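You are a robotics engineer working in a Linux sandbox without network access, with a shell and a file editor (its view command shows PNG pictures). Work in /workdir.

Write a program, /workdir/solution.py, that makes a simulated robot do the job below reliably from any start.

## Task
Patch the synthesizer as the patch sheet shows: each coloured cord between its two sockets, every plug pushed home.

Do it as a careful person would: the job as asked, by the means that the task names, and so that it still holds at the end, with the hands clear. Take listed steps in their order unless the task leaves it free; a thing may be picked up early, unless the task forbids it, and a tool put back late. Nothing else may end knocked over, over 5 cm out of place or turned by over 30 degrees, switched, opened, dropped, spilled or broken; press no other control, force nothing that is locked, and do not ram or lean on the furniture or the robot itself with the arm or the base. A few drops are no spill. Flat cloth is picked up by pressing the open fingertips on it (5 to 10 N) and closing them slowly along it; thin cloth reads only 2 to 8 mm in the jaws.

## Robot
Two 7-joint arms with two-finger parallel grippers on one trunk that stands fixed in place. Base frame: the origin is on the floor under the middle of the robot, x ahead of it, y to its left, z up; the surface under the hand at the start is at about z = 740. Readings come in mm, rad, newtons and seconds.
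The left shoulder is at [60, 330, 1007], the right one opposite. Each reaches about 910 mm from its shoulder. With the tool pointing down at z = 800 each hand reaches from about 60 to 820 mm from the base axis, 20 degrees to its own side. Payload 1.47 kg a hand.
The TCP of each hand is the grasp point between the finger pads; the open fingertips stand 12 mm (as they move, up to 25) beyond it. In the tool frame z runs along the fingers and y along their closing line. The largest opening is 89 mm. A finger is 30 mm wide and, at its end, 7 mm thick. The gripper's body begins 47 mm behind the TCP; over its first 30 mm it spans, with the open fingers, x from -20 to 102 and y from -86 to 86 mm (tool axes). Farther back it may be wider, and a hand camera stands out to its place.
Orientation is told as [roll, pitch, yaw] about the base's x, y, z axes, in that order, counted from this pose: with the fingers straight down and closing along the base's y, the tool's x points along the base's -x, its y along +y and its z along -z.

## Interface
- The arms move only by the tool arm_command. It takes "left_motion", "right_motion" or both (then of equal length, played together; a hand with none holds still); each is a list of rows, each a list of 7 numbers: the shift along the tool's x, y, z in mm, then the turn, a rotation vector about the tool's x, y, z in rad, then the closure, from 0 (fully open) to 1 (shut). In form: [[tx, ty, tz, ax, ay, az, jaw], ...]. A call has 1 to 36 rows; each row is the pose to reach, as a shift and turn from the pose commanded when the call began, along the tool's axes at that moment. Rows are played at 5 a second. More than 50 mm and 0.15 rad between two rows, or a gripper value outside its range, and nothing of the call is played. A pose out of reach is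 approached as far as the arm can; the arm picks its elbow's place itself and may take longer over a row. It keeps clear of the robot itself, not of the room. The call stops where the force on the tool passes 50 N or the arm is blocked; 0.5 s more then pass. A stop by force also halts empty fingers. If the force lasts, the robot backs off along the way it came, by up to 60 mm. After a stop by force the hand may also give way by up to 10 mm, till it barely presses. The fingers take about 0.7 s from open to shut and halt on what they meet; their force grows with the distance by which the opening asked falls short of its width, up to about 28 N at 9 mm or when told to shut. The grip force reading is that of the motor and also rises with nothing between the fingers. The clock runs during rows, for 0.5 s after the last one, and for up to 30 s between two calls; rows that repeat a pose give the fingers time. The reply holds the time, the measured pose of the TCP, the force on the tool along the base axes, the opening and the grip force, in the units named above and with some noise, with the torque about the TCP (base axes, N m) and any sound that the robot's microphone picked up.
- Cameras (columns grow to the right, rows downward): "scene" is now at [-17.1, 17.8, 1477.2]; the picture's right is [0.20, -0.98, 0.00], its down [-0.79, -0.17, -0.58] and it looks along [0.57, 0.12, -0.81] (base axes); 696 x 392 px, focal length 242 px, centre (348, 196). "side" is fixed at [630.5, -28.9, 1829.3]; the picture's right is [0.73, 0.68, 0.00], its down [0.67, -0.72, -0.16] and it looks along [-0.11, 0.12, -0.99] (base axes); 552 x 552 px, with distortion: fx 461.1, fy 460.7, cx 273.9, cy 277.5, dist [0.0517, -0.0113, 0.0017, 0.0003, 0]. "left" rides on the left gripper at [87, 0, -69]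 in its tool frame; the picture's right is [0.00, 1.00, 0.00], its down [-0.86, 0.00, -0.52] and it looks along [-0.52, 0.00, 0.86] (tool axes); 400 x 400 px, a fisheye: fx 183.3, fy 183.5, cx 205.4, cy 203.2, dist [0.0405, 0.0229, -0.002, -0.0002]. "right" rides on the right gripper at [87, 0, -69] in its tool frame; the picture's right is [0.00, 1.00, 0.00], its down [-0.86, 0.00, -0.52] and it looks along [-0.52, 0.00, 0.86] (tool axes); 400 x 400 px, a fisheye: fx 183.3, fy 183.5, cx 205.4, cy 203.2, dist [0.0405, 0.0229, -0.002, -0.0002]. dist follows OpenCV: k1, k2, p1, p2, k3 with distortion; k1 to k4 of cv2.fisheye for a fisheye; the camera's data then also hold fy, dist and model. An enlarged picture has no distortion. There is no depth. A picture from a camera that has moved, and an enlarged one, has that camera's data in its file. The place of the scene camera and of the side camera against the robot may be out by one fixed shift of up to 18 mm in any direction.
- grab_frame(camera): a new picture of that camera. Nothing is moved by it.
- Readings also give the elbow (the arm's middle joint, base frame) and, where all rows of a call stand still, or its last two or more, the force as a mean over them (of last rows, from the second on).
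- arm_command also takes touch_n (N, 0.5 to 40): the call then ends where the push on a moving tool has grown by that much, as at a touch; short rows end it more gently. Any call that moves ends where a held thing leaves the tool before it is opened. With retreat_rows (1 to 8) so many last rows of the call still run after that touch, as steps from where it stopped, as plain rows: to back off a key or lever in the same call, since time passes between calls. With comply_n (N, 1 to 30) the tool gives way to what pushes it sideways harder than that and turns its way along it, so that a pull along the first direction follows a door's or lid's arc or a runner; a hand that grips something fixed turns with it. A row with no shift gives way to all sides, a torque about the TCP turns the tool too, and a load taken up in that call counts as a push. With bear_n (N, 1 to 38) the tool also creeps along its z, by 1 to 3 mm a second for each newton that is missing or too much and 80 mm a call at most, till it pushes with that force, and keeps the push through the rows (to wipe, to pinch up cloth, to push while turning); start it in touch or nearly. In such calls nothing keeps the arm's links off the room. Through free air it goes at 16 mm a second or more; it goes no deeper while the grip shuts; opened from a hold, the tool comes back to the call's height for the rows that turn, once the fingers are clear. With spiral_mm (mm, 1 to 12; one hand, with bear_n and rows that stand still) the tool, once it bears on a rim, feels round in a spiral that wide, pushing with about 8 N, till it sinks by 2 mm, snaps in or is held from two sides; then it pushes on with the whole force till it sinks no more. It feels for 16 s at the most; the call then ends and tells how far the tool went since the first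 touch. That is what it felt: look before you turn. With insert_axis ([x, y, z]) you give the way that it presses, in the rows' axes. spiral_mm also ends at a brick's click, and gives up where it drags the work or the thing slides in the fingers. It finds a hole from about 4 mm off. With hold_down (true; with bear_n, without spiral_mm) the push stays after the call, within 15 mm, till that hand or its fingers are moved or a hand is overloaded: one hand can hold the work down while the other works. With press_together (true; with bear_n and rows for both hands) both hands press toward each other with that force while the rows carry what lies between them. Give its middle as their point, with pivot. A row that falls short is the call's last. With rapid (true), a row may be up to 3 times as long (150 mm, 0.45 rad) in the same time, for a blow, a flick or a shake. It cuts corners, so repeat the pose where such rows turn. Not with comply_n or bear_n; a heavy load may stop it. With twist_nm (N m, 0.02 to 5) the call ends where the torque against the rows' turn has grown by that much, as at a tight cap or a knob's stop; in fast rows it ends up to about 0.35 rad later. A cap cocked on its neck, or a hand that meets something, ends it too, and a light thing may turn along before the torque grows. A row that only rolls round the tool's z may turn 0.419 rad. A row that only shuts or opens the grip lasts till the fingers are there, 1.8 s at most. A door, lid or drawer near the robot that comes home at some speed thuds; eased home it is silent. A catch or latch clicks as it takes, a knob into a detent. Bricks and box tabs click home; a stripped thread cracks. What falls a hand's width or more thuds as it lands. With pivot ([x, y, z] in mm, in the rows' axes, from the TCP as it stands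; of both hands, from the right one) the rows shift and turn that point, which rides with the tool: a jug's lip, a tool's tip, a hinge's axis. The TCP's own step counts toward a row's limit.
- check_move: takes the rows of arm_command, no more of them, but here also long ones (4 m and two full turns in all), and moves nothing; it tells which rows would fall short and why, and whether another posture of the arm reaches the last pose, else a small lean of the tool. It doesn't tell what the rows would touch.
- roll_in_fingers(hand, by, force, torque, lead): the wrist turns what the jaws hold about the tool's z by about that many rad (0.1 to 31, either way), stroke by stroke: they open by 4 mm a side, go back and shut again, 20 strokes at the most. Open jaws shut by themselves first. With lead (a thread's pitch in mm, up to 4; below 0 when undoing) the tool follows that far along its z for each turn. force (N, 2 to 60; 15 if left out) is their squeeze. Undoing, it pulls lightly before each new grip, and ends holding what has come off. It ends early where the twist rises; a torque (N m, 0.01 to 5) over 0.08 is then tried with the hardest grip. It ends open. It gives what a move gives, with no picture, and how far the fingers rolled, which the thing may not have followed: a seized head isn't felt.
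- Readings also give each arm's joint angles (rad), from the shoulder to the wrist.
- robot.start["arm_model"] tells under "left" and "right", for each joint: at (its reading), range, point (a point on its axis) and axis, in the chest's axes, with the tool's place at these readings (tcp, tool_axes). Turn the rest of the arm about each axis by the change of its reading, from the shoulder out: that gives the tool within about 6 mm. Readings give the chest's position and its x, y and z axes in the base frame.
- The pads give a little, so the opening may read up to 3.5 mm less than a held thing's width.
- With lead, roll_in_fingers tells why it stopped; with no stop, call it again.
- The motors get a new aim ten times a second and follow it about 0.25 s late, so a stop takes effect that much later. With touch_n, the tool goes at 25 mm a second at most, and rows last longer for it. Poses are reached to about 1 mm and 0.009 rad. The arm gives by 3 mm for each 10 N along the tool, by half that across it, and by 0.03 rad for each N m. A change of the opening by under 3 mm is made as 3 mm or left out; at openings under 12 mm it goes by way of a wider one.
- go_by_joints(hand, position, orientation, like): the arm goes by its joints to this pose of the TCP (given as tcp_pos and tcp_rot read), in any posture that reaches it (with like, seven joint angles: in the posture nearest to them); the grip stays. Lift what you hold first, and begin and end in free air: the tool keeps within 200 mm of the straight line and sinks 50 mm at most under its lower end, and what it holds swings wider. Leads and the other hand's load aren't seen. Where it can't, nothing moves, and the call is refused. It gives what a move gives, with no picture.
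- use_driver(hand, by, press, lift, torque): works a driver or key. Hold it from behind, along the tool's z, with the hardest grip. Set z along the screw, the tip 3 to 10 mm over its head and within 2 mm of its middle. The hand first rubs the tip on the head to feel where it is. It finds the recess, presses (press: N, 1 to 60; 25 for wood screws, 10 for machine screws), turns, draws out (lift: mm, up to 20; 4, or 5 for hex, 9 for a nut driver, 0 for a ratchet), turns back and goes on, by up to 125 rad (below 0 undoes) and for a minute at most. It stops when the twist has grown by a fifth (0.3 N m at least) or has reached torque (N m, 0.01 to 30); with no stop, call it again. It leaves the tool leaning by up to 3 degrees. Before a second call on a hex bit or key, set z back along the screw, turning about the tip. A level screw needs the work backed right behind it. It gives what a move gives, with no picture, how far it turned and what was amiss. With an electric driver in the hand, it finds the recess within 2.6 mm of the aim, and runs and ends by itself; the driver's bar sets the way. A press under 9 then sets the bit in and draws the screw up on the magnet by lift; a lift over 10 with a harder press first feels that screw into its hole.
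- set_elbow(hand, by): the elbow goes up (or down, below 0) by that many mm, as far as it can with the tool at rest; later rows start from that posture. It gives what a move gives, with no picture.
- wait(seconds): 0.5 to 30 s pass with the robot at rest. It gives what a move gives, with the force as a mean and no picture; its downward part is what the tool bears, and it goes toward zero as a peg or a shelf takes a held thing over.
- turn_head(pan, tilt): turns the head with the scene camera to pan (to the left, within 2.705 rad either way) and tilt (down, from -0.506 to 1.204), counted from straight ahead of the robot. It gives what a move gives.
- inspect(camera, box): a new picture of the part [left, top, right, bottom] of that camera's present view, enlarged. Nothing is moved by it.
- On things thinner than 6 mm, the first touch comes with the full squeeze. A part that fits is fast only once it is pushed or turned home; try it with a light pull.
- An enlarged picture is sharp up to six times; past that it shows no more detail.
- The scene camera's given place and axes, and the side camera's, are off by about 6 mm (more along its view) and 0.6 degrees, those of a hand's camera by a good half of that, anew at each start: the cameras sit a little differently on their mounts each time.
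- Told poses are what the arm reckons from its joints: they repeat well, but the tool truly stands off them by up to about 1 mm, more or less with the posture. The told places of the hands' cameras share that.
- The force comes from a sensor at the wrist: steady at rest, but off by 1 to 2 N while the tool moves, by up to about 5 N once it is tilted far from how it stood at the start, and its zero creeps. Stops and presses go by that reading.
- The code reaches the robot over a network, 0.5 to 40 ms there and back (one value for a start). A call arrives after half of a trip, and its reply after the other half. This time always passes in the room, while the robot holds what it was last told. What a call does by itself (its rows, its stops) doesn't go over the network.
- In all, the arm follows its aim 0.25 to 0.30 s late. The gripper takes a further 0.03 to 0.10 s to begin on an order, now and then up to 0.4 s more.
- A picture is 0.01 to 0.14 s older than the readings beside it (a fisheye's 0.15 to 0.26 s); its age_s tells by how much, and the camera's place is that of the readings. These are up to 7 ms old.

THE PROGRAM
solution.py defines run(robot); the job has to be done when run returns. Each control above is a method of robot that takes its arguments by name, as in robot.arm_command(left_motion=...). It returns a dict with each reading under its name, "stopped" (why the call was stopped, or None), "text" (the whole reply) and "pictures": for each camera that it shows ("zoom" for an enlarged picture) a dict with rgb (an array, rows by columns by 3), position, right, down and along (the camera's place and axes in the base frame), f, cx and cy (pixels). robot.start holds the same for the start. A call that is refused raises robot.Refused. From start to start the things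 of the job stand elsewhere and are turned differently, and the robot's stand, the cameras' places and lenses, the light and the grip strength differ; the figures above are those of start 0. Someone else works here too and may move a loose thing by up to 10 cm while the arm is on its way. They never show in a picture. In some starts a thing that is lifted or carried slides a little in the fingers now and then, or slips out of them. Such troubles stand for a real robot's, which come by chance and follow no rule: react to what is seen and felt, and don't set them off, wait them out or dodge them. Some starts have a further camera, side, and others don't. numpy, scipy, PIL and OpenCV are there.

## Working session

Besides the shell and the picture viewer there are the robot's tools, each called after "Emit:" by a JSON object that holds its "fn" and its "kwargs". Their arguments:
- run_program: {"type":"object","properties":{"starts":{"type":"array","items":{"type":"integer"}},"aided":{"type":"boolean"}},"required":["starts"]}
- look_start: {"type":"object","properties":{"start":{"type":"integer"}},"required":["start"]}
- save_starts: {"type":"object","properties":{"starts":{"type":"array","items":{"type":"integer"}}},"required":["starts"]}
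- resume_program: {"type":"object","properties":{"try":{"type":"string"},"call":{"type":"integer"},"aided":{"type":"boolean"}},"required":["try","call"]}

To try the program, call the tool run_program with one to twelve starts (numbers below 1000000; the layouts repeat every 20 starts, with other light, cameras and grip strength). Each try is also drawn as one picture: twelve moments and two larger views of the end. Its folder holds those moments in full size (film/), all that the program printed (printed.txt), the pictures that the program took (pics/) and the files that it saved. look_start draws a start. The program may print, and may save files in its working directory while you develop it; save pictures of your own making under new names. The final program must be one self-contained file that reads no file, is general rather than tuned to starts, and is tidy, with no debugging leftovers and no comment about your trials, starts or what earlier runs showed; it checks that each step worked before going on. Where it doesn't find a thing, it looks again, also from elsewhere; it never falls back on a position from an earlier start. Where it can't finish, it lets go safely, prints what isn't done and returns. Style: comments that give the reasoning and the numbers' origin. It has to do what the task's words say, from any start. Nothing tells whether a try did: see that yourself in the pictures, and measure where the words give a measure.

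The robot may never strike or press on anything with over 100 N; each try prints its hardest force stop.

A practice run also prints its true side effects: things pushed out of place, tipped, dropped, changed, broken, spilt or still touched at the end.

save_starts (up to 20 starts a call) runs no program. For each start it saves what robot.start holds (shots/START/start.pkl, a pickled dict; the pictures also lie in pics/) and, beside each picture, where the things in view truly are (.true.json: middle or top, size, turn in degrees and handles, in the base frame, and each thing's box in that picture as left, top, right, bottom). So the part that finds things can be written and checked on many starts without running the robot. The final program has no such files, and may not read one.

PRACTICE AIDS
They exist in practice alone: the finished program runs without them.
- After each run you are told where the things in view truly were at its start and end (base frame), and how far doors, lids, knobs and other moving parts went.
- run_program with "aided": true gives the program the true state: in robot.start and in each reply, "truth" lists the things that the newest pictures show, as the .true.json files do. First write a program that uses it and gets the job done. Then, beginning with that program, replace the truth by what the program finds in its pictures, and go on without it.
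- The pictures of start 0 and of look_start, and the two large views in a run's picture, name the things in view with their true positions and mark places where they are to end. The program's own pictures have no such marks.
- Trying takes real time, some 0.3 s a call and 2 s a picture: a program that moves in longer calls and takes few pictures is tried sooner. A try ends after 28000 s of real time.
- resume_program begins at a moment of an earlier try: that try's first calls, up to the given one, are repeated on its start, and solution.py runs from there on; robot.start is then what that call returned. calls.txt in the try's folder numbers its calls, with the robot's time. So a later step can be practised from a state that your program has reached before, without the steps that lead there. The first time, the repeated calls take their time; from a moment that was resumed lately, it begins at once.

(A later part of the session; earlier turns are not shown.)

View /workdir/dev/a.png

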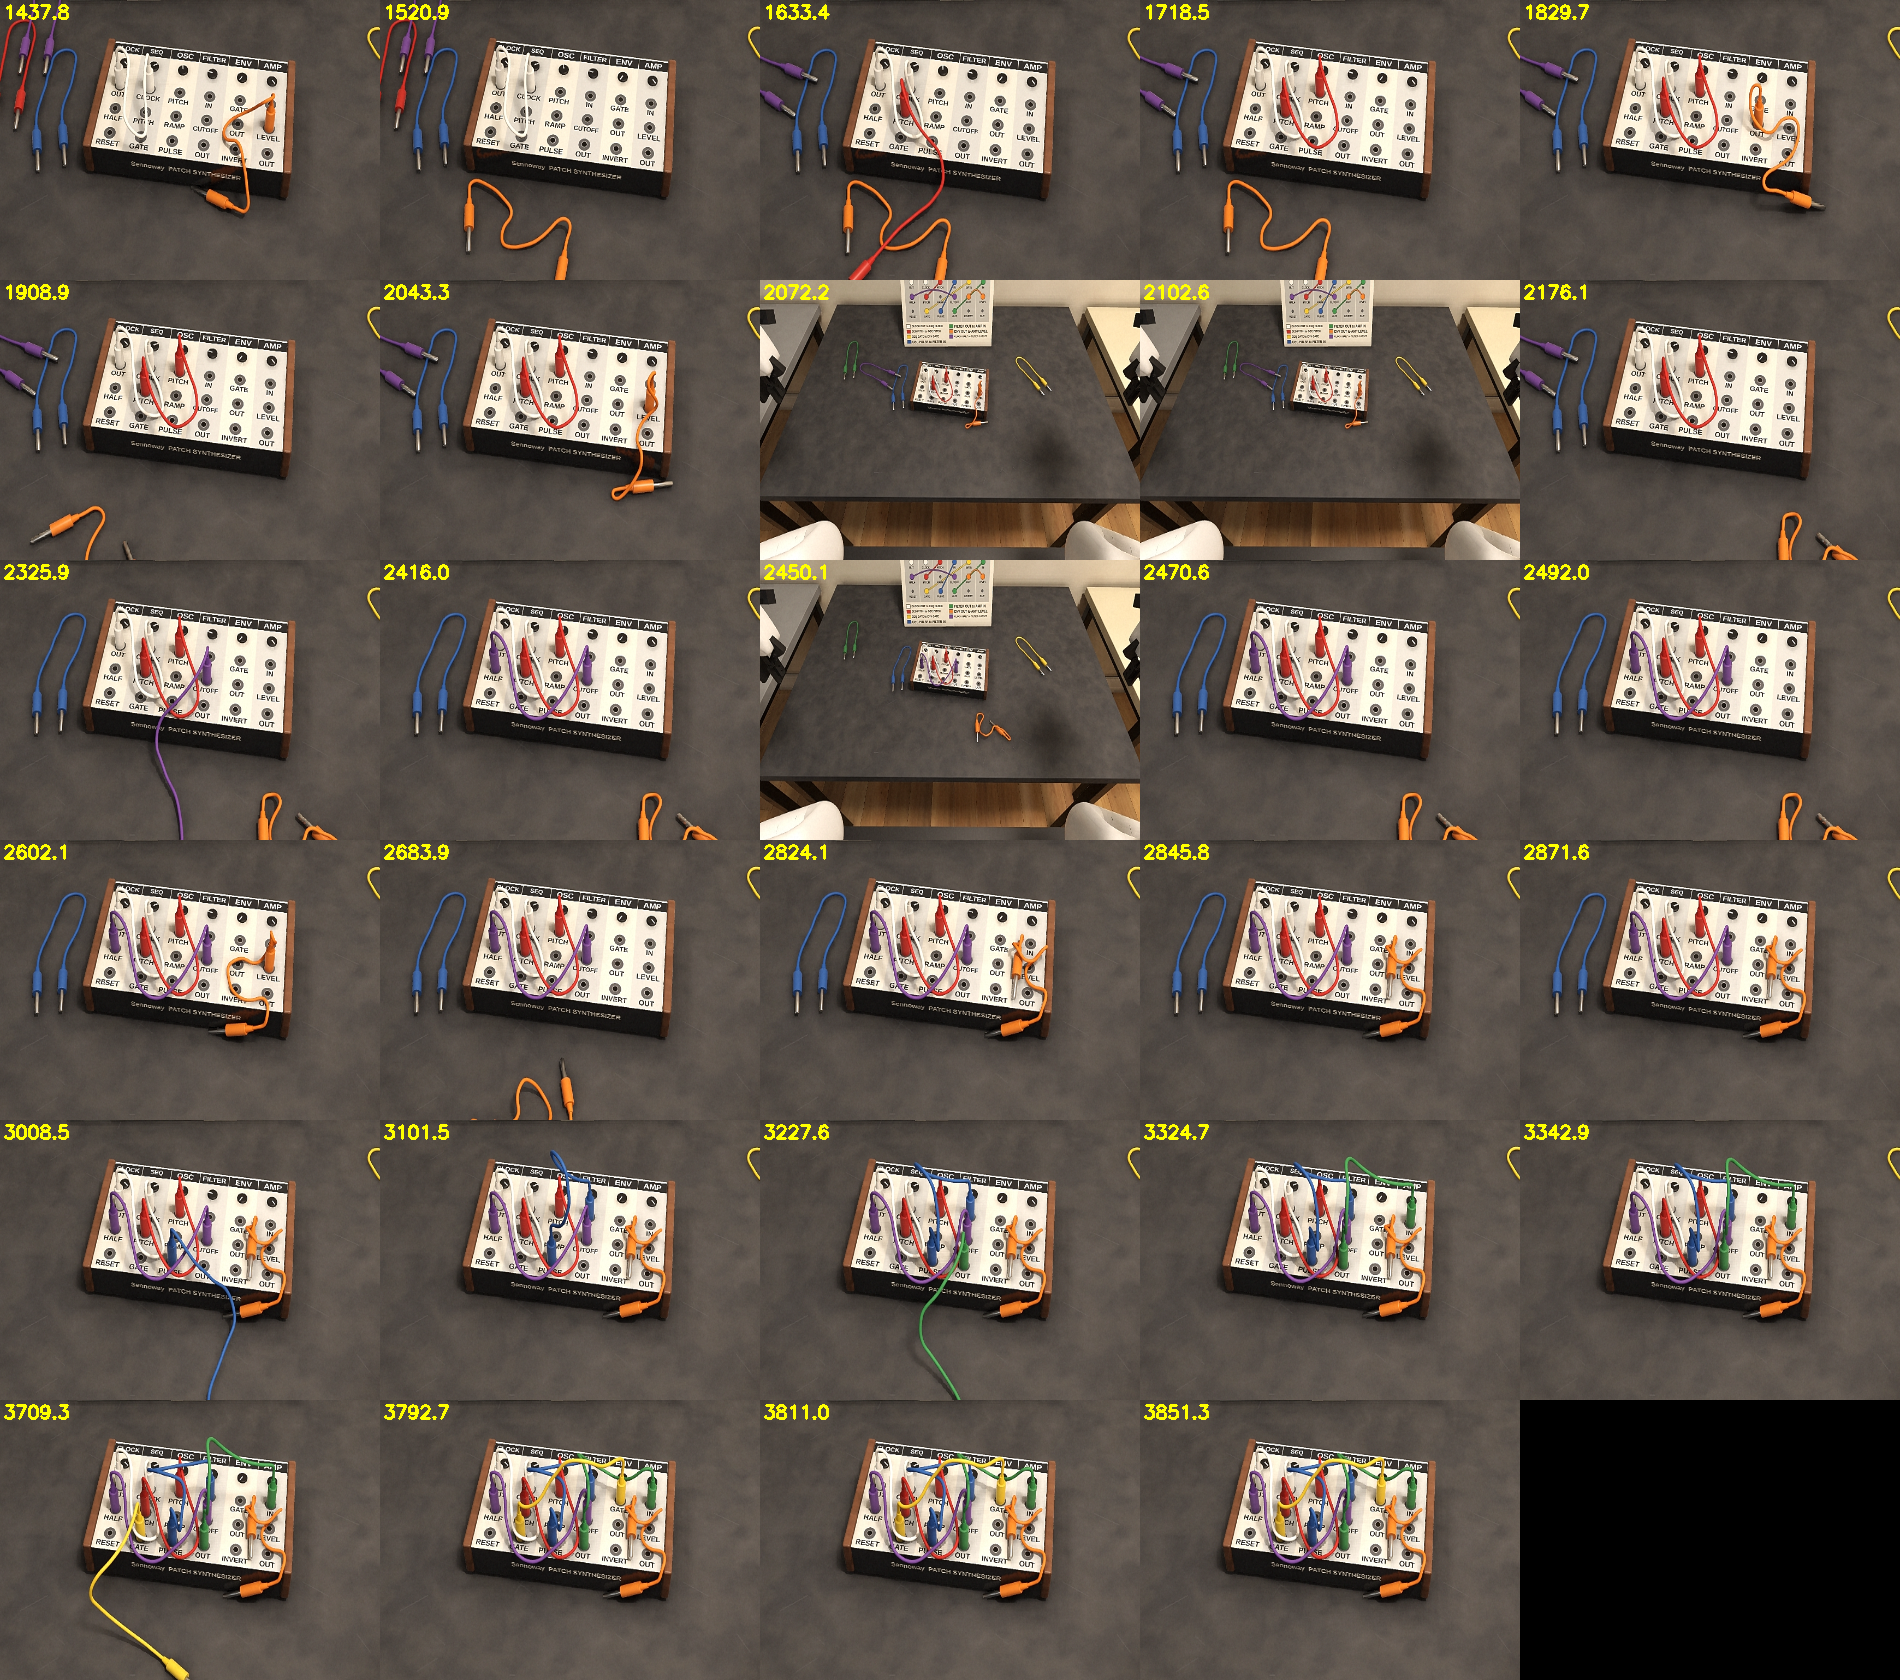

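```bash
cd /workdir && wc -l src/*.py && cat dev/b.sh && cat src/70_task.py | sed -n 1,330p
```

```text
   136 src/00_head.py
    69 src/10_view.py
   144 src/20_panel.py
   141 src/30_plugs.py
    82 src/40_sheet.py
    82 src/50_arm.py
   164 src/55_body.py
    56 src/58_room.py
   314 src/60_plan.py
   783 src/70_task.py
  1971 total
#!/bin/bash
# dev/lib.py = all of src. 's': solution.py without the DBG lines; 'd [steps]': with them (+snapshots);
# 'r RUN CALL [steps]': resume from a snapshot; '-': debug build plus stdin
cd /workdir; cat src/*.py > dev/lib.py
case "$1" in
-) cat dev/lib.py dev/dbg.py - > solution.py;;
d) cat dev/lib.py dev/dbg.py > solution.py; [ -n "$2" ] && echo "MOST_STEPS = $2" >> solution.py;;
r) cat dev/lib.py dev/dbg.py > solution.py; echo "RESUME = '/workdir/runs/$2/state_$3.pkl'" >> solution.py; [ -n "$4" ] && echo "MOST_STEPS = $4" >> solution.py;;
s) grep -v '# DBG$' dev/lib.py > solution.py;;
esac; true
# ---------------------------------------------------------------------------------------------------- the job

MOST_STEPS = 32  # 14 plugs, and as many steps again for what goes wrong
PIN_OPENING, BODY_OPENING = 20.0, 26.0
# A carried plug's cord may pull with 9 N: the reading drifts by 5 as the hand tilts, and 18 drag the synthesizer.
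TUG = 9


class Patcher:
    """Looks, plans and plugs, one plug at a time, each time from what is seen anew."""

    def __init__(self, robot):
        self.body = Body(robot)
        self.room = self.planner = self.face = None
        self.patch = {}
        self.failures = collections.Counter()  # colour: its failed steps since one of its plugs last went home
        self.misses = []  # the places where a pinch has failed
        self.load = None  # the hand that holds a plug, its colour and its pose in the tool's axes
        self.loose = {}  # socket: the colour of a plug that may stand there without being home

    def log(self, *words):  # DBG
        log(self.body, *words)  # DBG
    def truth(self, colour, near):  # DBG
        things = [t for t in self.body.reading.get("truth") or [] if t["name"] == colour + " patch plug"]  # DBG
        t = min(things, key=lambda t: np.linalg.norm(t["centre"] - near), default=None)  # DBG
        return t and ("TRUE-est", np.round(t["centre"] - near, 1).tolist(), t["yaw"], t["tilt"])  # DBG

    # ------------------------------------------------------------------------------------------------ looking

    def park(self, hand):
        body, goal = self.body, parking(self.body.arms[hand], hand)
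        if np.abs(body.joints(hand) - goal).max() > 0.3:
            body.swing(hand, goal)

    def survey(self):
        """Find the synthesizer, calibrate the cameras on its sockets, and read the sheet."""
        if self.room: return  # DBG
        body = self.body
        for hand in HANDS:
            self.park(hand)
        for pan, (x, y, half) in itertools.product((0.0, 0.4, -0.4), ((620, -40, 220), (560, 0, 380))):
            body.turn_head(pan, 0.9)
            middle = np.array([x, y + 600 * pan, PANEL_Z])
            view = body.look("scene", corners(middle, half, 1.3 * half), 0)
            panel = find_panel(view, middle, half, 1.3 * half)
            if panel:
                break
        else:
            raise Trouble("the synthesizer was not found")
        view = body.look("scene", corners(panel.middle, 120, 170), 10)
        panel = find_panel(view, panel.middle, 110, 160) or panel
        self.face = print_map(view, face_grid(panel, 0, 2.0))
        sights = [("scene", view, rings_in(view, panel))]
        for hand in HANDS:
            sights += self.calibration_sights(hand, panel)
        panel, body.fix = fit_panel(sights, panel, {"scene": (12, 0.01), "left": (4, 0.006), "right": (4, 0.006)})
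        self.log("panel", panel.middle, panel.yaw, [len(s[2]) for s in sights], {k: v.round(3).tolist() for k, v in body.fix.items()})  # DBG
        table = find_table(body.look("scene", corners(np.array([700, 0, TABLE_Z]), 550, 1000), 0), panel)
        for behind, aside, half in ((260, 0, 330), (260, 0, 480), (260, 300, 330), (260, -300, 330), (450, 0, 400)):
            near = (panel.middle + behind * heading(0.0) + aside * heading(np.pi / 2)) * [1, 1, 0] + TABLE_Z * UP
            found = read_sheet(body.look("scene", [*corners(near, 60, half), near + [200, 0, 300]], 0), near)
            if found:
                break
        else:
            raise Trouble("the patch sheet could not be read")
        sheet, self.patch = found
        self.log("sheet", sheet.foot, sheet.yaw, behind, aside, half, self.patch)  # DBG
        self.room = Room(panel, sheet, table)
        self.planner = Planner(body.arms, self.room)

    def overlook(self, hand, target, height):
        """Take a hand to three poses over a target, turned by 1 rad each; it leans outward for the reach."""
        body, arm = self.body, self.body.arms[hand]
        out = azimuth(target - arm.shoulder)
        lean = np.interp(span(target - arm.shoulder), (500, 800), (0.15, 0.55))
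        frames = turn(-lean * heading(out + np.pi / 2)) @ axes(-UP, heading(out + np.array([1.0, -1.0, 0.0])))
        poses = Pose(target, frames).shifted(-height * UP)
        body.swing(hand, arm.posture(poses[0])[0])
        for i in range(3):
            body.glide(hand, poses[i], twist=0.3, settle=2)
            yield

    def calibration_sights(self, hand, panel):
        """Two views of the sockets with the hand turned between them: that tells its camera's offsets from the
        panel's."""
        sights = []
        for _ in self.overlook(hand, panel.socket(2, 2.5 - SIDE[hand]), 160):
            view = self.body.look(hand, panel.sockets(), 40)
            seen, match = track_panel(view, panel, self.face, 120, 0.3)
            rings = rings_in(view, seen) if match > 0.12 else {}
            if len(rings) >= 6:
                sights.append((hand, view, rings))
            if len(sights) == 2:
                break
        self.park(hand)
        return sights

    def locate_panel(self, reach=120):
        """Follow the synthesizer if it has moved by up to reach. Gives the picture, or None if it is not seen. Only
        the head's camera sees enough of the face to tell one column from the next. The face matches by 0.5 or more,
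        an arm in the way leaves half of that, and anything else reaches 0.1."""
        room = self.room
        view = self.body.look("scene", corners(room.panel.middle, reach + 50, reach + 130), 0)
        seen, match = track_panel(view, room.panel, self.face, reach, 0.4)
        moved = np.abs(seen.sockets() - room.panel.sockets()).max()
        self.log("track", match, moved)  # DBG
        if match < 0.22:
            return None
        if moved > 9:  # the tracking itself is good to 6 mm at the outer sockets
            room.panel = seen
        self.refine_panel("scene", view)
        return view

    def refine_panel(self, camera, view):
        rings = rings_in(view, self.room.panel)
        if len(rings) >= 5:
            self.room.panel = fit_panel([(camera, view, rings)], self.room.panel, {})[0]

    def scan(self, colours, tiles, camera="scene"):
        """The plugs of these colours that a camera sees on some tiles of the table."""
        room, found = self.room, []
        litter = {colour: [np.empty((0, 2))] for colour in colours}
        for x, y, half_x, half_y in tiles:
            grid = level_grid(np.array([x, y, TABLE_Z + BODY_R]), half_x, half_y)
            view = self.body.look(camera, corners(grid.mean((0, 1)), half_x, half_y), 30)
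            coarse = grid[::4, ::4]
            hidden = room.panel.hides(view, coarse, 5) | room.sheet.hides(view, coarse, 15)
            clear = (inside(room.table, coarse) > 5) & ~hidden
            allowed = np.kron(clear, np.ones((4, 4), bool))[:grid.shape[0], :grid.shape[1]]
            for colour in colours:
                found += plugs_in(view, colour, grid, allowed)
                litter[colour].append(coarse[clear & (view.sample(colour_map(view, colour), coarse) > 0.5)][:, :2])
        room.litter.update({colour: np.vstack(spots) for colour, spots in litter.items()})
        plugs = []
        for plug in sorted(found, key=lambda p: -p.score):
            same = [other for other in plugs if other.colour == plug.colour]
            if len(same) < 2 and all(np.linalg.norm(other.at(-10) - plug.at(-10)) > 12 for other in same):
                plugs.append(plug)
        self.log("scan", " ".join("%s(%.0f,%.0f,%.0f|%.2f)" % (p.colour[0], *p.middle[:2], np.degrees(azimuth(p.axis)), p.score) for p in plugs))  # DBG
        return plugs

    def search(self, colours):
        """Look for plugs with the hands' cameras, which also see behind the case and under the parked arms."""
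        body = self.body
        for hand, (ahead, aside) in itertools.product(HANDS, ((-200, 130), (-120, 450), (160, 420), (200, 130))):
            spot = self.room.panel.middle + [ahead, SIDE[hand] * aside, 0]
            inward = heading(azimuth(body.arms[hand].shoulder - spot))
            pose = self.planner.raised(hand, Pose(spot + 60 * inward, axes(-UP, inward)), 1020.0)
            self.park(OTHER[hand])
            body.swing(hand, body.arms[hand].posture(pose)[0])
            body.rest()
            plan = self.choose(self.scan(colours, [(*spot[:2], 170, 190)], hand))
            if plan:
                self.park(OTHER[plan.picker])
                return plan
        return None

    def deserted(self, socket):
        """Whether a socket is empty as seen from above, from three sides. The fingertips stay over the loops."""
        place, colour = self.room.panel.socket(*socket), self.room.plugged[socket]
        hand = min(HANDS, key=lambda hand: self.planner.reach(hand, place))
        empty = all(vacant(self.body.look(hand, place, 50), colour, place) for _ in self.overlook(hand, place, 200))
        self.park(hand)
        self.log("deserted", colour, socket, empty)  # DBG
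        return empty

    def review(self):
        """Look at the synthesizer: follow it if it has moved, and strike off any plug that has left its socket.
        From the head, one plug can hide another altogether, so a hand takes a second look."""
        room = self.room
        view = self.locate_panel() or self.locate_panel(300)
        if not view:
            raise Trouble("the synthesizer is no longer seen")
        room.plugged.update(self.loose)
        for socket, colour in list(room.plugged.items()):
            if vacant(view, colour, room.panel.socket(*socket)) and self.deserted(socket):
                print(f"The {colour} plug is not in its socket.")
                self.log("LEFT", colour, socket)  # DBG
                self.loose.pop(socket, None)
                del room.plugged[socket]

    # ------------------------------------------------------------------------------------------------ choosing

    def open_sockets(self, colour):
        return [socket for socket in self.patch[colour] if socket not in self.room.plugged]

    def unfinished(self):
        return [colour for colour in self.patch if self.open_sockets(colour) or colour in self.loose.values()]

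    def fast_socket(self, colour):
        """The socket in which the cord already sits with one end, if any."""
        return next((socket for socket in self.patch[colour] if socket in self.room.plugged), None)

    def awkwardness(self, plug):
        """Cords on or beside a pin may get pinched with it, and what has failed may fail again."""
        beside = plug.at([12, 25, 38])[:, None] + np.multiply.outer([-14, 0, 14], np.cross(plug.axis, UP))
        return (np.mean(worse(self.room.free(beside, plug.colour), 12, -8)) + 4 * self.failures[plug.colour]
                + 8 * sum(span(plug.middle - miss) < 20 for miss in self.misses)
                + worse(self.room.panel.outside(plug.at(PINCH)), 80, -40) + 10 * max(0, 0.75 - plug.score))

    def plan_for(self, plug, former=None):
        """The best way to bring this plug to a socket, or else nearer to that; None if there is none. A picker that
        is already there by a former plan stays as it is, unless that is much worse."""
        room, planner = self.room, self.planner
        fast, sockets = self.fast_socket(plug.colour), self.open_sockets(plug.colour)
        planner.whim = 3.0 * min(self.failures[plug.colour], 3)
        picks = [pick for hand in HANDS if planner.reach(hand, plug.at(PINCH)) < 800
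                 for pick in planner.picks(hand, plug, bool(fast))]
        for pick in picks:
            pick.cost += 8 * bool(former and (pick.picker, pick.facing) != (former.picker, former.facing))
        options = []
        for socket in sockets if picks else ():
            if fast:
                way, cost = azimuth(room.panel.socket(*fast) - room.panel.socket(*socket)), 0
            else:
                way, cost = planner.landing(socket, next(s for s in sockets if s != socket), plug.colour)
            for pick in picks:
                reach = planner.reach(OTHER[pick.picker], room.panel.socket(*socket))
                if reach < 800:
                    options.append((pick.cost + cost + worse(reach, 660, 850), cost, pick, socket, way))
        # What the cord's second plug costs stays the same wherever the cord lies now.
        plans, later = [], min((option[1] for option in options), default=0) + planner.whim
        for _, cost, pick, socket, way in sorted(options, key=lambda option: option[0]):
            plan = planner.transfer(pick, plug, socket, room.anchor(fast) if fast else None, way)
            if plan:
                plan.cost += cost
                plans.append(plan)
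                if plan.cost < later + 8:
                    return plan
        if all(plan.cost > later + DETOUR for plan in plans):
            way = planner.landing(fast, sockets[0], plug.colour)[0] if fast else None
            for pick in picks:
                path, cost = planner.laying(pick.picker, pick.lift[-1], pick.lifted, pinched(pick.grasp, plug, 0.0),
                                            plug.colour, fast, way)
                if cost < NO_WAY:
                    plans.append(Plan(**{**vars(pick), "cost": pick.cost + cost + later + DETOUR}, plug=plug,
                                      socket=None, roll=0.0, lay=path))
        return min(plans, key=lambda plan: plan.cost, default=None)

    def choose(self, plugs):
        """The plan for the plug that had best come next, or None. Standing plugs bar the way to the rows behind them,
        and a cord lies over the sockets between its ends; so the back rows come first, and then the short cords."""

        def rank(plug):
            first, second = self.patch[plug.colour]
            length = span(self.room.panel.socket(*first) - self.room.panel.socket(*second))
            return 25 * max(first[0], second[0]) + length / 10 + self.awkwardness(plug)

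        plans = []
        for plug in sorted(plugs, key=rank):
            if len(plans) == 4 or any(plan.cost < rank(plug) + 10 for plan in plans):
                break
            plan = self.plan_for(plug)
            if plan:
                plan.cost += rank(plug)
                plans.append(plan)
        return min(plans, key=lambda plan: plan.cost, default=None)

    # ------------------------------------------------------------------------------------------------ handling

    def examine(self, plan):
        """The plan's plug as the picker's camera sees it from two sides."""
        body, hand, plug = self.body, plan.picker, plan.plug
        if body.pose(hand).stride(plan.grasp, 150, 0.6) > 1:
            body.swing(hand, plan.above)
        views = []
        for pose in viewpoints(plan.grasp, plan.facing):
            body.move(hand, pose, opening=PIN_OPENING, settle=2)
            views.append(body.look(hand, plug.at([TAIL - 20, TIP]), 35))
        grid = level_grid(plug.at(-10), 40, 40)
        near = [seen for view in views for seen in plugs_in(view, plug.colour, grid, True)]
        if not near:
            raise Trouble(f"the {plug.colour} plug is no longer where it lay")
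        plug = min(near, key=lambda seen: np.linalg.norm(seen.at(-10) - plug.at(-10)) - 20 * cord_side(views[0], seen))
        across = unit(np.cross(UP, plug.axis))
        plug = fit_plug(views, plug, [2 * plug.axis, 2 * across, 5 * UP], [0.06 * across, 0.2 * UP])
        self.log("examine", plug.middle, plug.axis, plug.score, "moved", plug.middle - plan.plug.middle, self.truth(plug.colour, plug.middle))  # DBG
        if plug.score < 0.55:
            raise Trouble(f"the {plug.colour} plug is not seen clearly")
        return plug

    def close_in(self, plan):
        """Bring the picker over the plug, and plan anew from what it sees there."""
        for _ in range(3):
            self.log("PLAN", plan.plug.colour, plan.socket, plan.picker, "c%.1f f%d" % (plan.cost, plan.facing))  # DBG
            former, plan = plan, self.plan_for(self.examine(plan), plan)
            if not plan:
                raise Trouble(f"the {former.plug.colour} plug lies where no hand can take it")
            if plan.picker != former.picker:
                self.let_go(former.picker)
            elif plan.grasp.stride(former.grasp, 25, 0.6) < 1:
                self.log("plan", plan.socket, "c%.1f" % plan.cost, plan.grasp.z, *((plan.meeting.place, np.degrees(azimuth(plan.meeting.z)), plan.roll, plan.lean, np.degrees(wrap(plan.yaw)), plan.height, 'tw', np.degrees(plan.twist)) if plan.socket else ()))  # DBG
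                return plan
        raise Trouble(f"the {plan.plug.colour} plug is seen differently each time")

    def holding(self, radius):
        """Check by the jaws' width that they hold the plug's part of that radius; the pads give by up to 1 mm."""
        hand, colour, _ = self.load
        width = self.body.width(hand)
        if not 2 * radius - 1.5 < width < 2 * radius + 1:
            raise Trouble(f"the {hand} hand holds {width:.1f} mm, not the {colour} plug's {2 * radius:.1f}")

    def rake(self, plan):
        """Push a cord that lies across a plug's pin away past its tip. The fingers come down astride its body."""
        body, hand, way = self.body, plan.picker, heading(azimuth(plan.plug.axis))
        start = plan.grasp + -35 * way
        body.move(hand, plan.grasp + 25 * UP, start + 25 * UP, opening=BODY_OPENING, step=20, settle=1)
        body.glide(hand, start + -2 * UP, step=4, touch_n=3)
        self.log("rake", body.pose(hand).place - start.place)  # DBG
        body.glide(hand, body.unstretched(hand, body.pose(hand) + 60 * way), step=5, touch_n=5)
        body.move(hand, body.pose(hand) + 25 * UP, opening=PIN_OPENING, step=20)
        body.look(hand, plan.plug.at([TAIL, TIP + 40]), 40)  # DBG

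    def pick(self, plan):
        """Pinch the plug's pin. The fingers feel for the table, since the arm knows its height only to 1 or 2 mm. If
        they stop higher, one may stand on a pin or cord: they try again a little to either side, and once more after
        raking. What is still only a few mm high then is the table itself."""
        body, hand, plug = self.body, plan.picker, plan.plug
        for attempt, (aside, high) in enumerate(((0, 2), (5, 2), (-5, 2), (0, 5))):
            if attempt == 3:
                self.rake(plan)
            grasp = plan.grasp.shifted([0, aside, 0])
            body.move(hand, body.pose(hand).shifted(-abs(aside) * UP), grasp.shifted(-20 * UP), step=20, settle=1)
            body.glide(hand, grasp + -2 * UP, step=4, touch_n=3)
            self.log("down", body.reading["stopped"], body.pose(hand).place - grasp.place, body.force(hand))  # DBG
            if body.pose(hand).place[2] < grasp.place[2] + high:
                break
        else:
            raise Trouble(f"the fingers met something beside the {plug.colour} plug")
        body.grip(hand, 0)
```

```bash
cd /workdir && cat src/00_head.py src/10_view.py src/20_panel.py
```

```text
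"""Patch the synthesizer as its patch sheet shows.

A plug lies flat but has to go in upright, between other plugs, so it is handed over: one hand (the picker) pinches
the pin and turns the plug tip down; the other (the setter) takes the body from behind, closing at right angles to
the picker, which centres the plug both ways, and pushes it into the socket until it snaps.
Lengths are in mm and angles in rad, in the base frame unless said otherwise.
"""
import collections
import copy
import re  # DBG
import functools
import itertools
from types import SimpleNamespace as Plan

import cv2
import numpy as np
from scipy import ndimage, optimize, spatial
from scipy.spatial.transform import Rotation

TABLE_Z = 740.0                   # the table top, from the task's description
PANEL_Z = 790.0                   # the synthesizer's case is 50 mm high; the hand cameras refine this
ROW_PITCH, COL_PITCH = 37.0, 46.0  # 3 x 6 sockets, measured with the hand cameras; row 0 is at the back, column 0 left
SOCKETS = [(row, col) for row in range(3) for col in range(6)]
RING_R = 8.3                      # a socket shows as a dark hole in a grey ring
CASE = (-62.0, 110.0, 152.0)      # the case's front, back and half width, from the middle of the sockets

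# A plug along its axis, counted from its middle toward the tip: strain relief, body, pin.
TAIL, BODY_BACK, BODY_FRONT, TIP = -35.0, -25.0, 5.0, 35.0
BODY_R, PIN_R = 7.0, 3.2

UP = np.array([0.0, 0.0, 1.0])
HANDS = ("left", "right")
OTHER = {"left": "right", "right": "left"}
SIDE = {"left": 1.0, "right": -1.0}


class Trouble(Exception):
    """A step did not work; the message says what was seen or felt."""


# ---------------------------------------------------------------------------------------------------- geometry

def unit(v):
    v = np.asarray(v, float)
    return v / np.linalg.norm(v, axis=-1, keepdims=True)


def limit(v, length):
    return v * length / max(length, np.linalg.norm(v))


def heading(angle):
    return np.stack([np.cos(angle), np.sin(angle), np.zeros_like(angle, float)], -1)


def azimuth(v):
    return np.arctan2(v[..., 1], v[..., 0])


def span(v):
    """The level length of vectors."""
    return np.hypot(v[..., 0], v[..., 1])


def wrap(angle):
    return (angle + np.pi) % (2 * np.pi) - np.pi


def turn(vector):
    """The matrix of a rotation vector."""
    return Rotation.from_rotvec(np.array(vector, float)).as_matrix()


def rotvec(matrix):
    return Rotation.from_matrix(np.array(matrix)).as_rotvec()


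def flip(matrix):
    return np.swapaxes(matrix, -1, -2)


def axes(z, x):
    """Axes as columns, with z as given and x as near to the given one as it can be."""
    z, x = np.broadcast_arrays(unit(z), x)
    x = unit(x - z * np.sum(x * z, -1, keepdims=True))
    return np.stack([x, np.cross(z, x), z], -1)


def choices(*values):
    """Every combination of the values, as one array for each."""
    return [grid.ravel() for grid in np.meshgrid(*values, indexing="ij")]


class Pose:
    """A place and three axes (as columns), or a whole array of them. a @ b is b, given in a's axes, in the base's."""

    def __init__(self, place, frame):
        shape = np.broadcast_shapes(np.shape(place)[:-1], np.shape(frame)[:-2])
        self.place = np.broadcast_to(np.asarray(place, float), (*shape, 3))
        self.axes = np.broadcast_to(frame, (*shape, 3, 3))
        self.x, self.y, self.z = np.moveaxis(self.axes, -1, 0)

    def __getitem__(self, index):
        return Pose(self.place[index], self.axes[index])

    def __matmul__(self, other):
        return Pose(self.point(other.place), self.axes @ other.axes)

    def __add__(self, shift):
        return Pose(self.place + shift, self.axes)

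    def point(self, local):
        return self.place + (self.axes @ np.asarray(local, float)[..., None])[..., 0]

    def shifted(self, local):
        return Pose(self.point(local), self.axes)

    def inverse(self):
        return Pose(-(flip(self.axes) @ self.place[..., None])[..., 0], flip(self.axes))

    def toward(self, end, share):
        """The pose that lies that share of the way to end."""
        return Pose(self.place + share * (end.place - self.place),
                    self.axes @ turn(share * rotvec(flip(self.axes) @ end.axes)))

    def stride(self, end, step, twist):
        """How many steps of so many mm and rad it takes to end."""
        return max(np.linalg.norm(end.place - self.place, axis=-1).max() / step,
                   np.linalg.norm(rotvec(flip(self.axes) @ end.axes), axis=-1).max() / twist)


def distance_to_segment(points, start, end):
    share = np.clip((points - start) @ (end - start) / np.sum((end - start) ** 2), 0, 1)
    return np.linalg.norm(points - start - share[..., None] * (end - start), axis=-1)


# ---------------------------------------------------------------------------------------------------- pictures

class View:
    """An enlarged (pinhole) picture, with the camera's place and its axes: right, down and along as columns."""

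    def __init__(self, picture, place, camera_axes):
        self.picture, self.place, self.axes = picture, place, camera_axes
        self.rgb = np.asarray(picture["rgb"], np.float32)
        self.f = float(picture["f"])
        self.centre = np.array([picture["cx"], picture["cy"]], float)
        self.maps = {}

    def fixed(self, fix):
        """The same picture with the camera shifted and turned in its own axes."""
        other = copy.copy(self)
        other.place, other.axes = self.place + self.axes @ fix[:3], self.axes @ turn(fix[3:])
        return other

    def project(self, points):
        local = (np.asarray(points, float) - self.place) @ self.axes
        return self.centre + self.f * local[..., :2] / np.maximum(local[..., 2:], 1e-3)

    def ray(self, pixels):
        flat = (np.asarray(pixels, float) - self.centre) / self.f
        return unit(np.concatenate([flat, np.ones_like(flat[..., :1])], -1) @ self.axes.T)

    def on_plane(self, pixels, point, normal=UP):
        rays = self.ray(pixels)
        return self.place + rays * (np.dot(point - self.place, normal) / (rays @ normal))[..., None]

    def pixel_size(self, point):
        return float(np.dot(point - self.place, self.axes[:, 2])) / self.f

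    def sees(self, points, margin=0):
        uv = self.project(points)
        return ((uv >= margin) & (uv <= np.array(self.rgb.shape[1::-1]) - 1 - margin)).all(-1)

    def sample(self, image, points):
        """Values of a map of this picture's size where the points (rows by columns by 3) show; 0 outside it."""
        uv = np.clip(self.project(points), -9, 9999).astype(np.float32)
        return cv2.remap(image, uv[..., 0], uv[..., 1], cv2.INTER_LINEAR)

    def grey(self):
        return self.rgb.mean(2)


def level_grid(middle, half_x, half_y, step=1.0, yaw=0.0):
    """Points of a level patch; its rows run along the heading yaw and its columns to the left of that."""
    x, y = np.meshgrid(np.arange(-half_x, half_x + step / 2, step), np.arange(-half_y, half_y + step / 2, step),
                       indexing="ij")
    return middle + x[..., None] * heading(yaw) + y[..., None] * heading(yaw + np.pi / 2)


def corners(middle, half_x, half_y):
    return middle + np.column_stack(choices((-half_x, half_x), (-half_y, half_y), (0,)))


def blur(image, sigma):
    return cv2.GaussianBlur(image, (0, 0), sigma)


def annulus(inner, outer):
    """A kernel that takes the mean between two radii."""
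    n = int(np.ceil(outer))
    r = np.hypot(*np.mgrid[-n:n + 1, -n:n + 1])
    kernel = np.clip(outer + 0.5 - r, 0, 1) * np.clip(r - inner + 0.5, 0, 1)
    return (kernel / kernel.sum()).astype(np.float32)


# ---------------------------------------------------------------------------------------------------- synthesizer

class Panel:
    """Where the synthesizer stands: the middle of its sockets, and the heading from its front to its back."""

    def __init__(self, middle, yaw):
        self.middle, self.yaw = np.array(middle, float), float(yaw)
        self.back, self.left = heading(yaw), heading(yaw + np.pi / 2)

    def socket(self, row, col):
        return self.middle + (1 - row) * ROW_PITCH * self.back + (2.5 - col) * COL_PITCH * self.left

    def sockets(self):
        return np.array([self.socket(*s) for s in SOCKETS])

    def corners(self):
        """The corners of the case's face: front left and right, back left and right."""
        return np.array([self.middle + end * self.back + side * CASE[2] * self.left
                         for end in CASE[:2] for side in (1, -1)])

    def outside(self, points):
        """Level distance from the case; below 0 over it."""
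        offset = np.asarray(points) - self.middle
        x, y = offset @ self.back, offset @ self.left
        dx, dy = np.maximum(CASE[0] - x, x - CASE[1]), np.abs(y) - CASE[2]
        return np.hypot(np.maximum(dx, 0), np.maximum(dy, 0)) + np.minimum(np.maximum(dx, dy), 0)

    def hides(self, view, points, margin):
        """Whether the case, grown by margin, stands between the camera and these points of the table."""
        pixels = view.project(points)
        heights = np.linspace(TABLE_Z, PANEL_Z + margin, 4)
        return np.any([self.outside(view.on_plane(pixels, z * UP)) < margin for z in heights], 0)


def ring_map(view, grid):
    """How much each point of a 1 mm grid looks like a socket's middle (0.35 for a clear one, 0 for none): an even
    ring, 0.75 darker in log brightness than the panel. Knobs are far darker and uneven. The glossy hole can mirror
    a lamp, so it is left out."""
    light = np.log(view.sample(view.grey(), grid) + 8)
    ring, square, around = (cv2.filter2D(image, -1, annulus(*radii)) for image, radii in
                            ((light, (4.8, 7.0)), (light ** 2, (4.8, 7.0)), (light, (9.4, 11))))
    uneven = np.sqrt(np.maximum(square - ring ** 2, 0))
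    seen = cv2.erode(view.sees(grid).astype(np.uint8), np.ones((21, 21)), borderValue=1)
    return np.maximum(0.6 - np.abs(around - ring - 0.75) - 1.5 * uneven, 0) * seen


def find_panel(view, middle, half_x, half_y, least=14):
    """The best fit of the whole socket grid, or None when too few sockets show."""
    grid = level_grid(np.array([middle[0], middle[1], PANEL_Z]), half_x, half_y)
    rings = ring_map(view, grid)
    # Wide peaks forgive the few mm by which an uncalibrated view is stretched.
    wide = np.pad(blur(cv2.dilate(rings, np.ones((5, 5))), 1.2), 130)
    rows, cols = rings.shape
    best = (0, None)
    for yaw in np.arange(-1.0, 1.0, 0.02):
        offsets = np.rint(Panel(np.zeros(3), yaw).sockets()[:, :2]).astype(int) + 130
        total = sum(wide[i:i + rows, j:j + cols] for i, j in offsets)
        if total.max() > best[0]:
            peak = np.unravel_index(total.argmax(), total.shape)
            count = sum(wide[i + peak[0], j + peak[1]] > 0.12 for i, j in offsets)
            best = (total.max(), Panel(grid[peak], yaw) if count >= least else None)
    return best[1]


def ring_centre(view, guess, reach=5):
    """The pixel of the socket's middle within reach of guess, from a circle through the outer edge of its ring.
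    None unless over half of that edge is seen."""
    grid = level_grid(guess, reach + 13, reach + 13)
    near = ring_map(view, grid)[13:-13, 13:-13]
    if near.max() < 0.08:
        return None
    middle = grid[13:-13, 13:-13][np.unravel_index(near.argmax(), near.shape)]
    spokes = np.array([heading(a) for a in np.arange(48) * np.pi / 24])
    radii = np.arange(RING_R - 2.6, RING_R + 2.6, 0.1)
    smooth = max(2.0, 6 * view.pixel_size(guess))
    for _ in range(2):
        profile = view.sample(view.grey(), middle + spokes[:, None] * radii[:, None])
        rise = ndimage.gaussian_filter1d(profile, smooth, axis=1, order=1, mode="nearest")
        edge = radii[rise.argmax(1)]
        good = rise.max(1) > 0.5 * np.median(rise.max(1))
        model = np.column_stack([spokes[:, :2], np.ones(len(spokes))])
        fit = np.array([0, 0, np.median(edge)])
        for tolerance in (1.5, 0.8, 0.4, 0.3):
            keep = good & (np.abs(edge - model @ fit) < tolerance)
            if keep.sum() < 8:
                return None
            fit = np.linalg.lstsq(model[keep], edge[keep], rcond=None)[0]
        middle = middle + [fit[0], fit[1], 0]
    return view.project(middle) if keep.sum() > 26 and abs(fit[2] - RING_R) < 0.9 else None


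def rings_in(view, panel):
    """The sockets whose rings show clearly, each with its pixel."""
    found = {s: ring_centre(view, panel.socket(*s), 6) for s in SOCKETS}
    return {s: pixel for s, pixel in found.items() if pixel is not None}


def fit_panel(sights, panel, loose):
    """The panel's place that fits best the rings in some views, each given with its camera's name, and with it the
    shift and turn of each camera in loose, which tells how many mm and rad that one may be off."""

    def unpack(x):
        return Panel([x[0], x[1], PANEL_Z], x[2]), dict(zip(loose, x[3:].reshape(-1, 6)))

    def misses(x):
        guess, fixes = unpack(x)
        parts = [fixes[name] / np.repeat(loose[name], 3) for name in loose]
        for name, view, rings in sights:
            seen = view.fixed(fixes.get(name, np.zeros(6))).on_plane(list(rings.values()), guess.middle)
            # A ring's middle is found to about a third of a pixel, and to 0.3 mm with the arm's own errors.
            parts.append((seen - [guess.socket(*s) for s in rings])[:, :2].ravel() / 0.3)
        return np.concatenate(parts)

    start = [*panel.middle[:2], panel.yaw, *np.zeros(6 * len(loose))]
    return unpack(optimize.least_squares(misses, start, loss="soft_l1", f_scale=2.0, x_scale="jac").x)


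def print_map(view, grid):
    """The panel's dark print as seen from above, whatever the light."""
    step = np.linalg.norm(grid[0, 1] - grid[0, 0])
    light = np.log(view.sample(blur(view.grey(), 0.4 * step / view.pixel_size(grid.mean((0, 1))) + 0.3), grid) + 20)
    seen = cv2.erode(view.sees(grid).astype(np.uint8), np.ones((7, 7)))
    return np.clip(blur(light, 1.2 / step) - blur(light, 6 / step), -0.3, 0.3) * seen


def face_grid(panel, margin, step):
    return level_grid(panel.middle + (CASE[0] + CASE[1]) / 2 * panel.back, (CASE[1] - CASE[0]) / 2 + margin,
                      CASE[2] + margin, step, panel.yaw)


def track_panel(view, panel, face, reach, swing):
    """Where the face, a print_map of the empty panel at 2 mm, is now: within reach mm and swing rad of panel.
    Labels and rim tell the columns apart even when plugs, cords and fingers cover half of it. Also gives the match."""
    best = (-1.0, panel)
    for yaw in panel.yaw + np.arange(-swing, swing + 0.01, 0.025):
        turned = Panel(panel.middle, yaw)
        match = cv2.matchTemplate(print_map(view, face_grid(turned, reach, 2.0)), face, cv2.TM_CCORR)
        i, j = np.unravel_index(match.argmax(), match.shape)
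        if match[i, j] > best[0]:
            shift = (2 * i - reach) * turned.back + (2 * j - reach) * turned.left
            best = (match[i, j], Panel(panel.middle + shift, yaw))
    return best[1], float(best[0] / np.sum(face ** 2))
```

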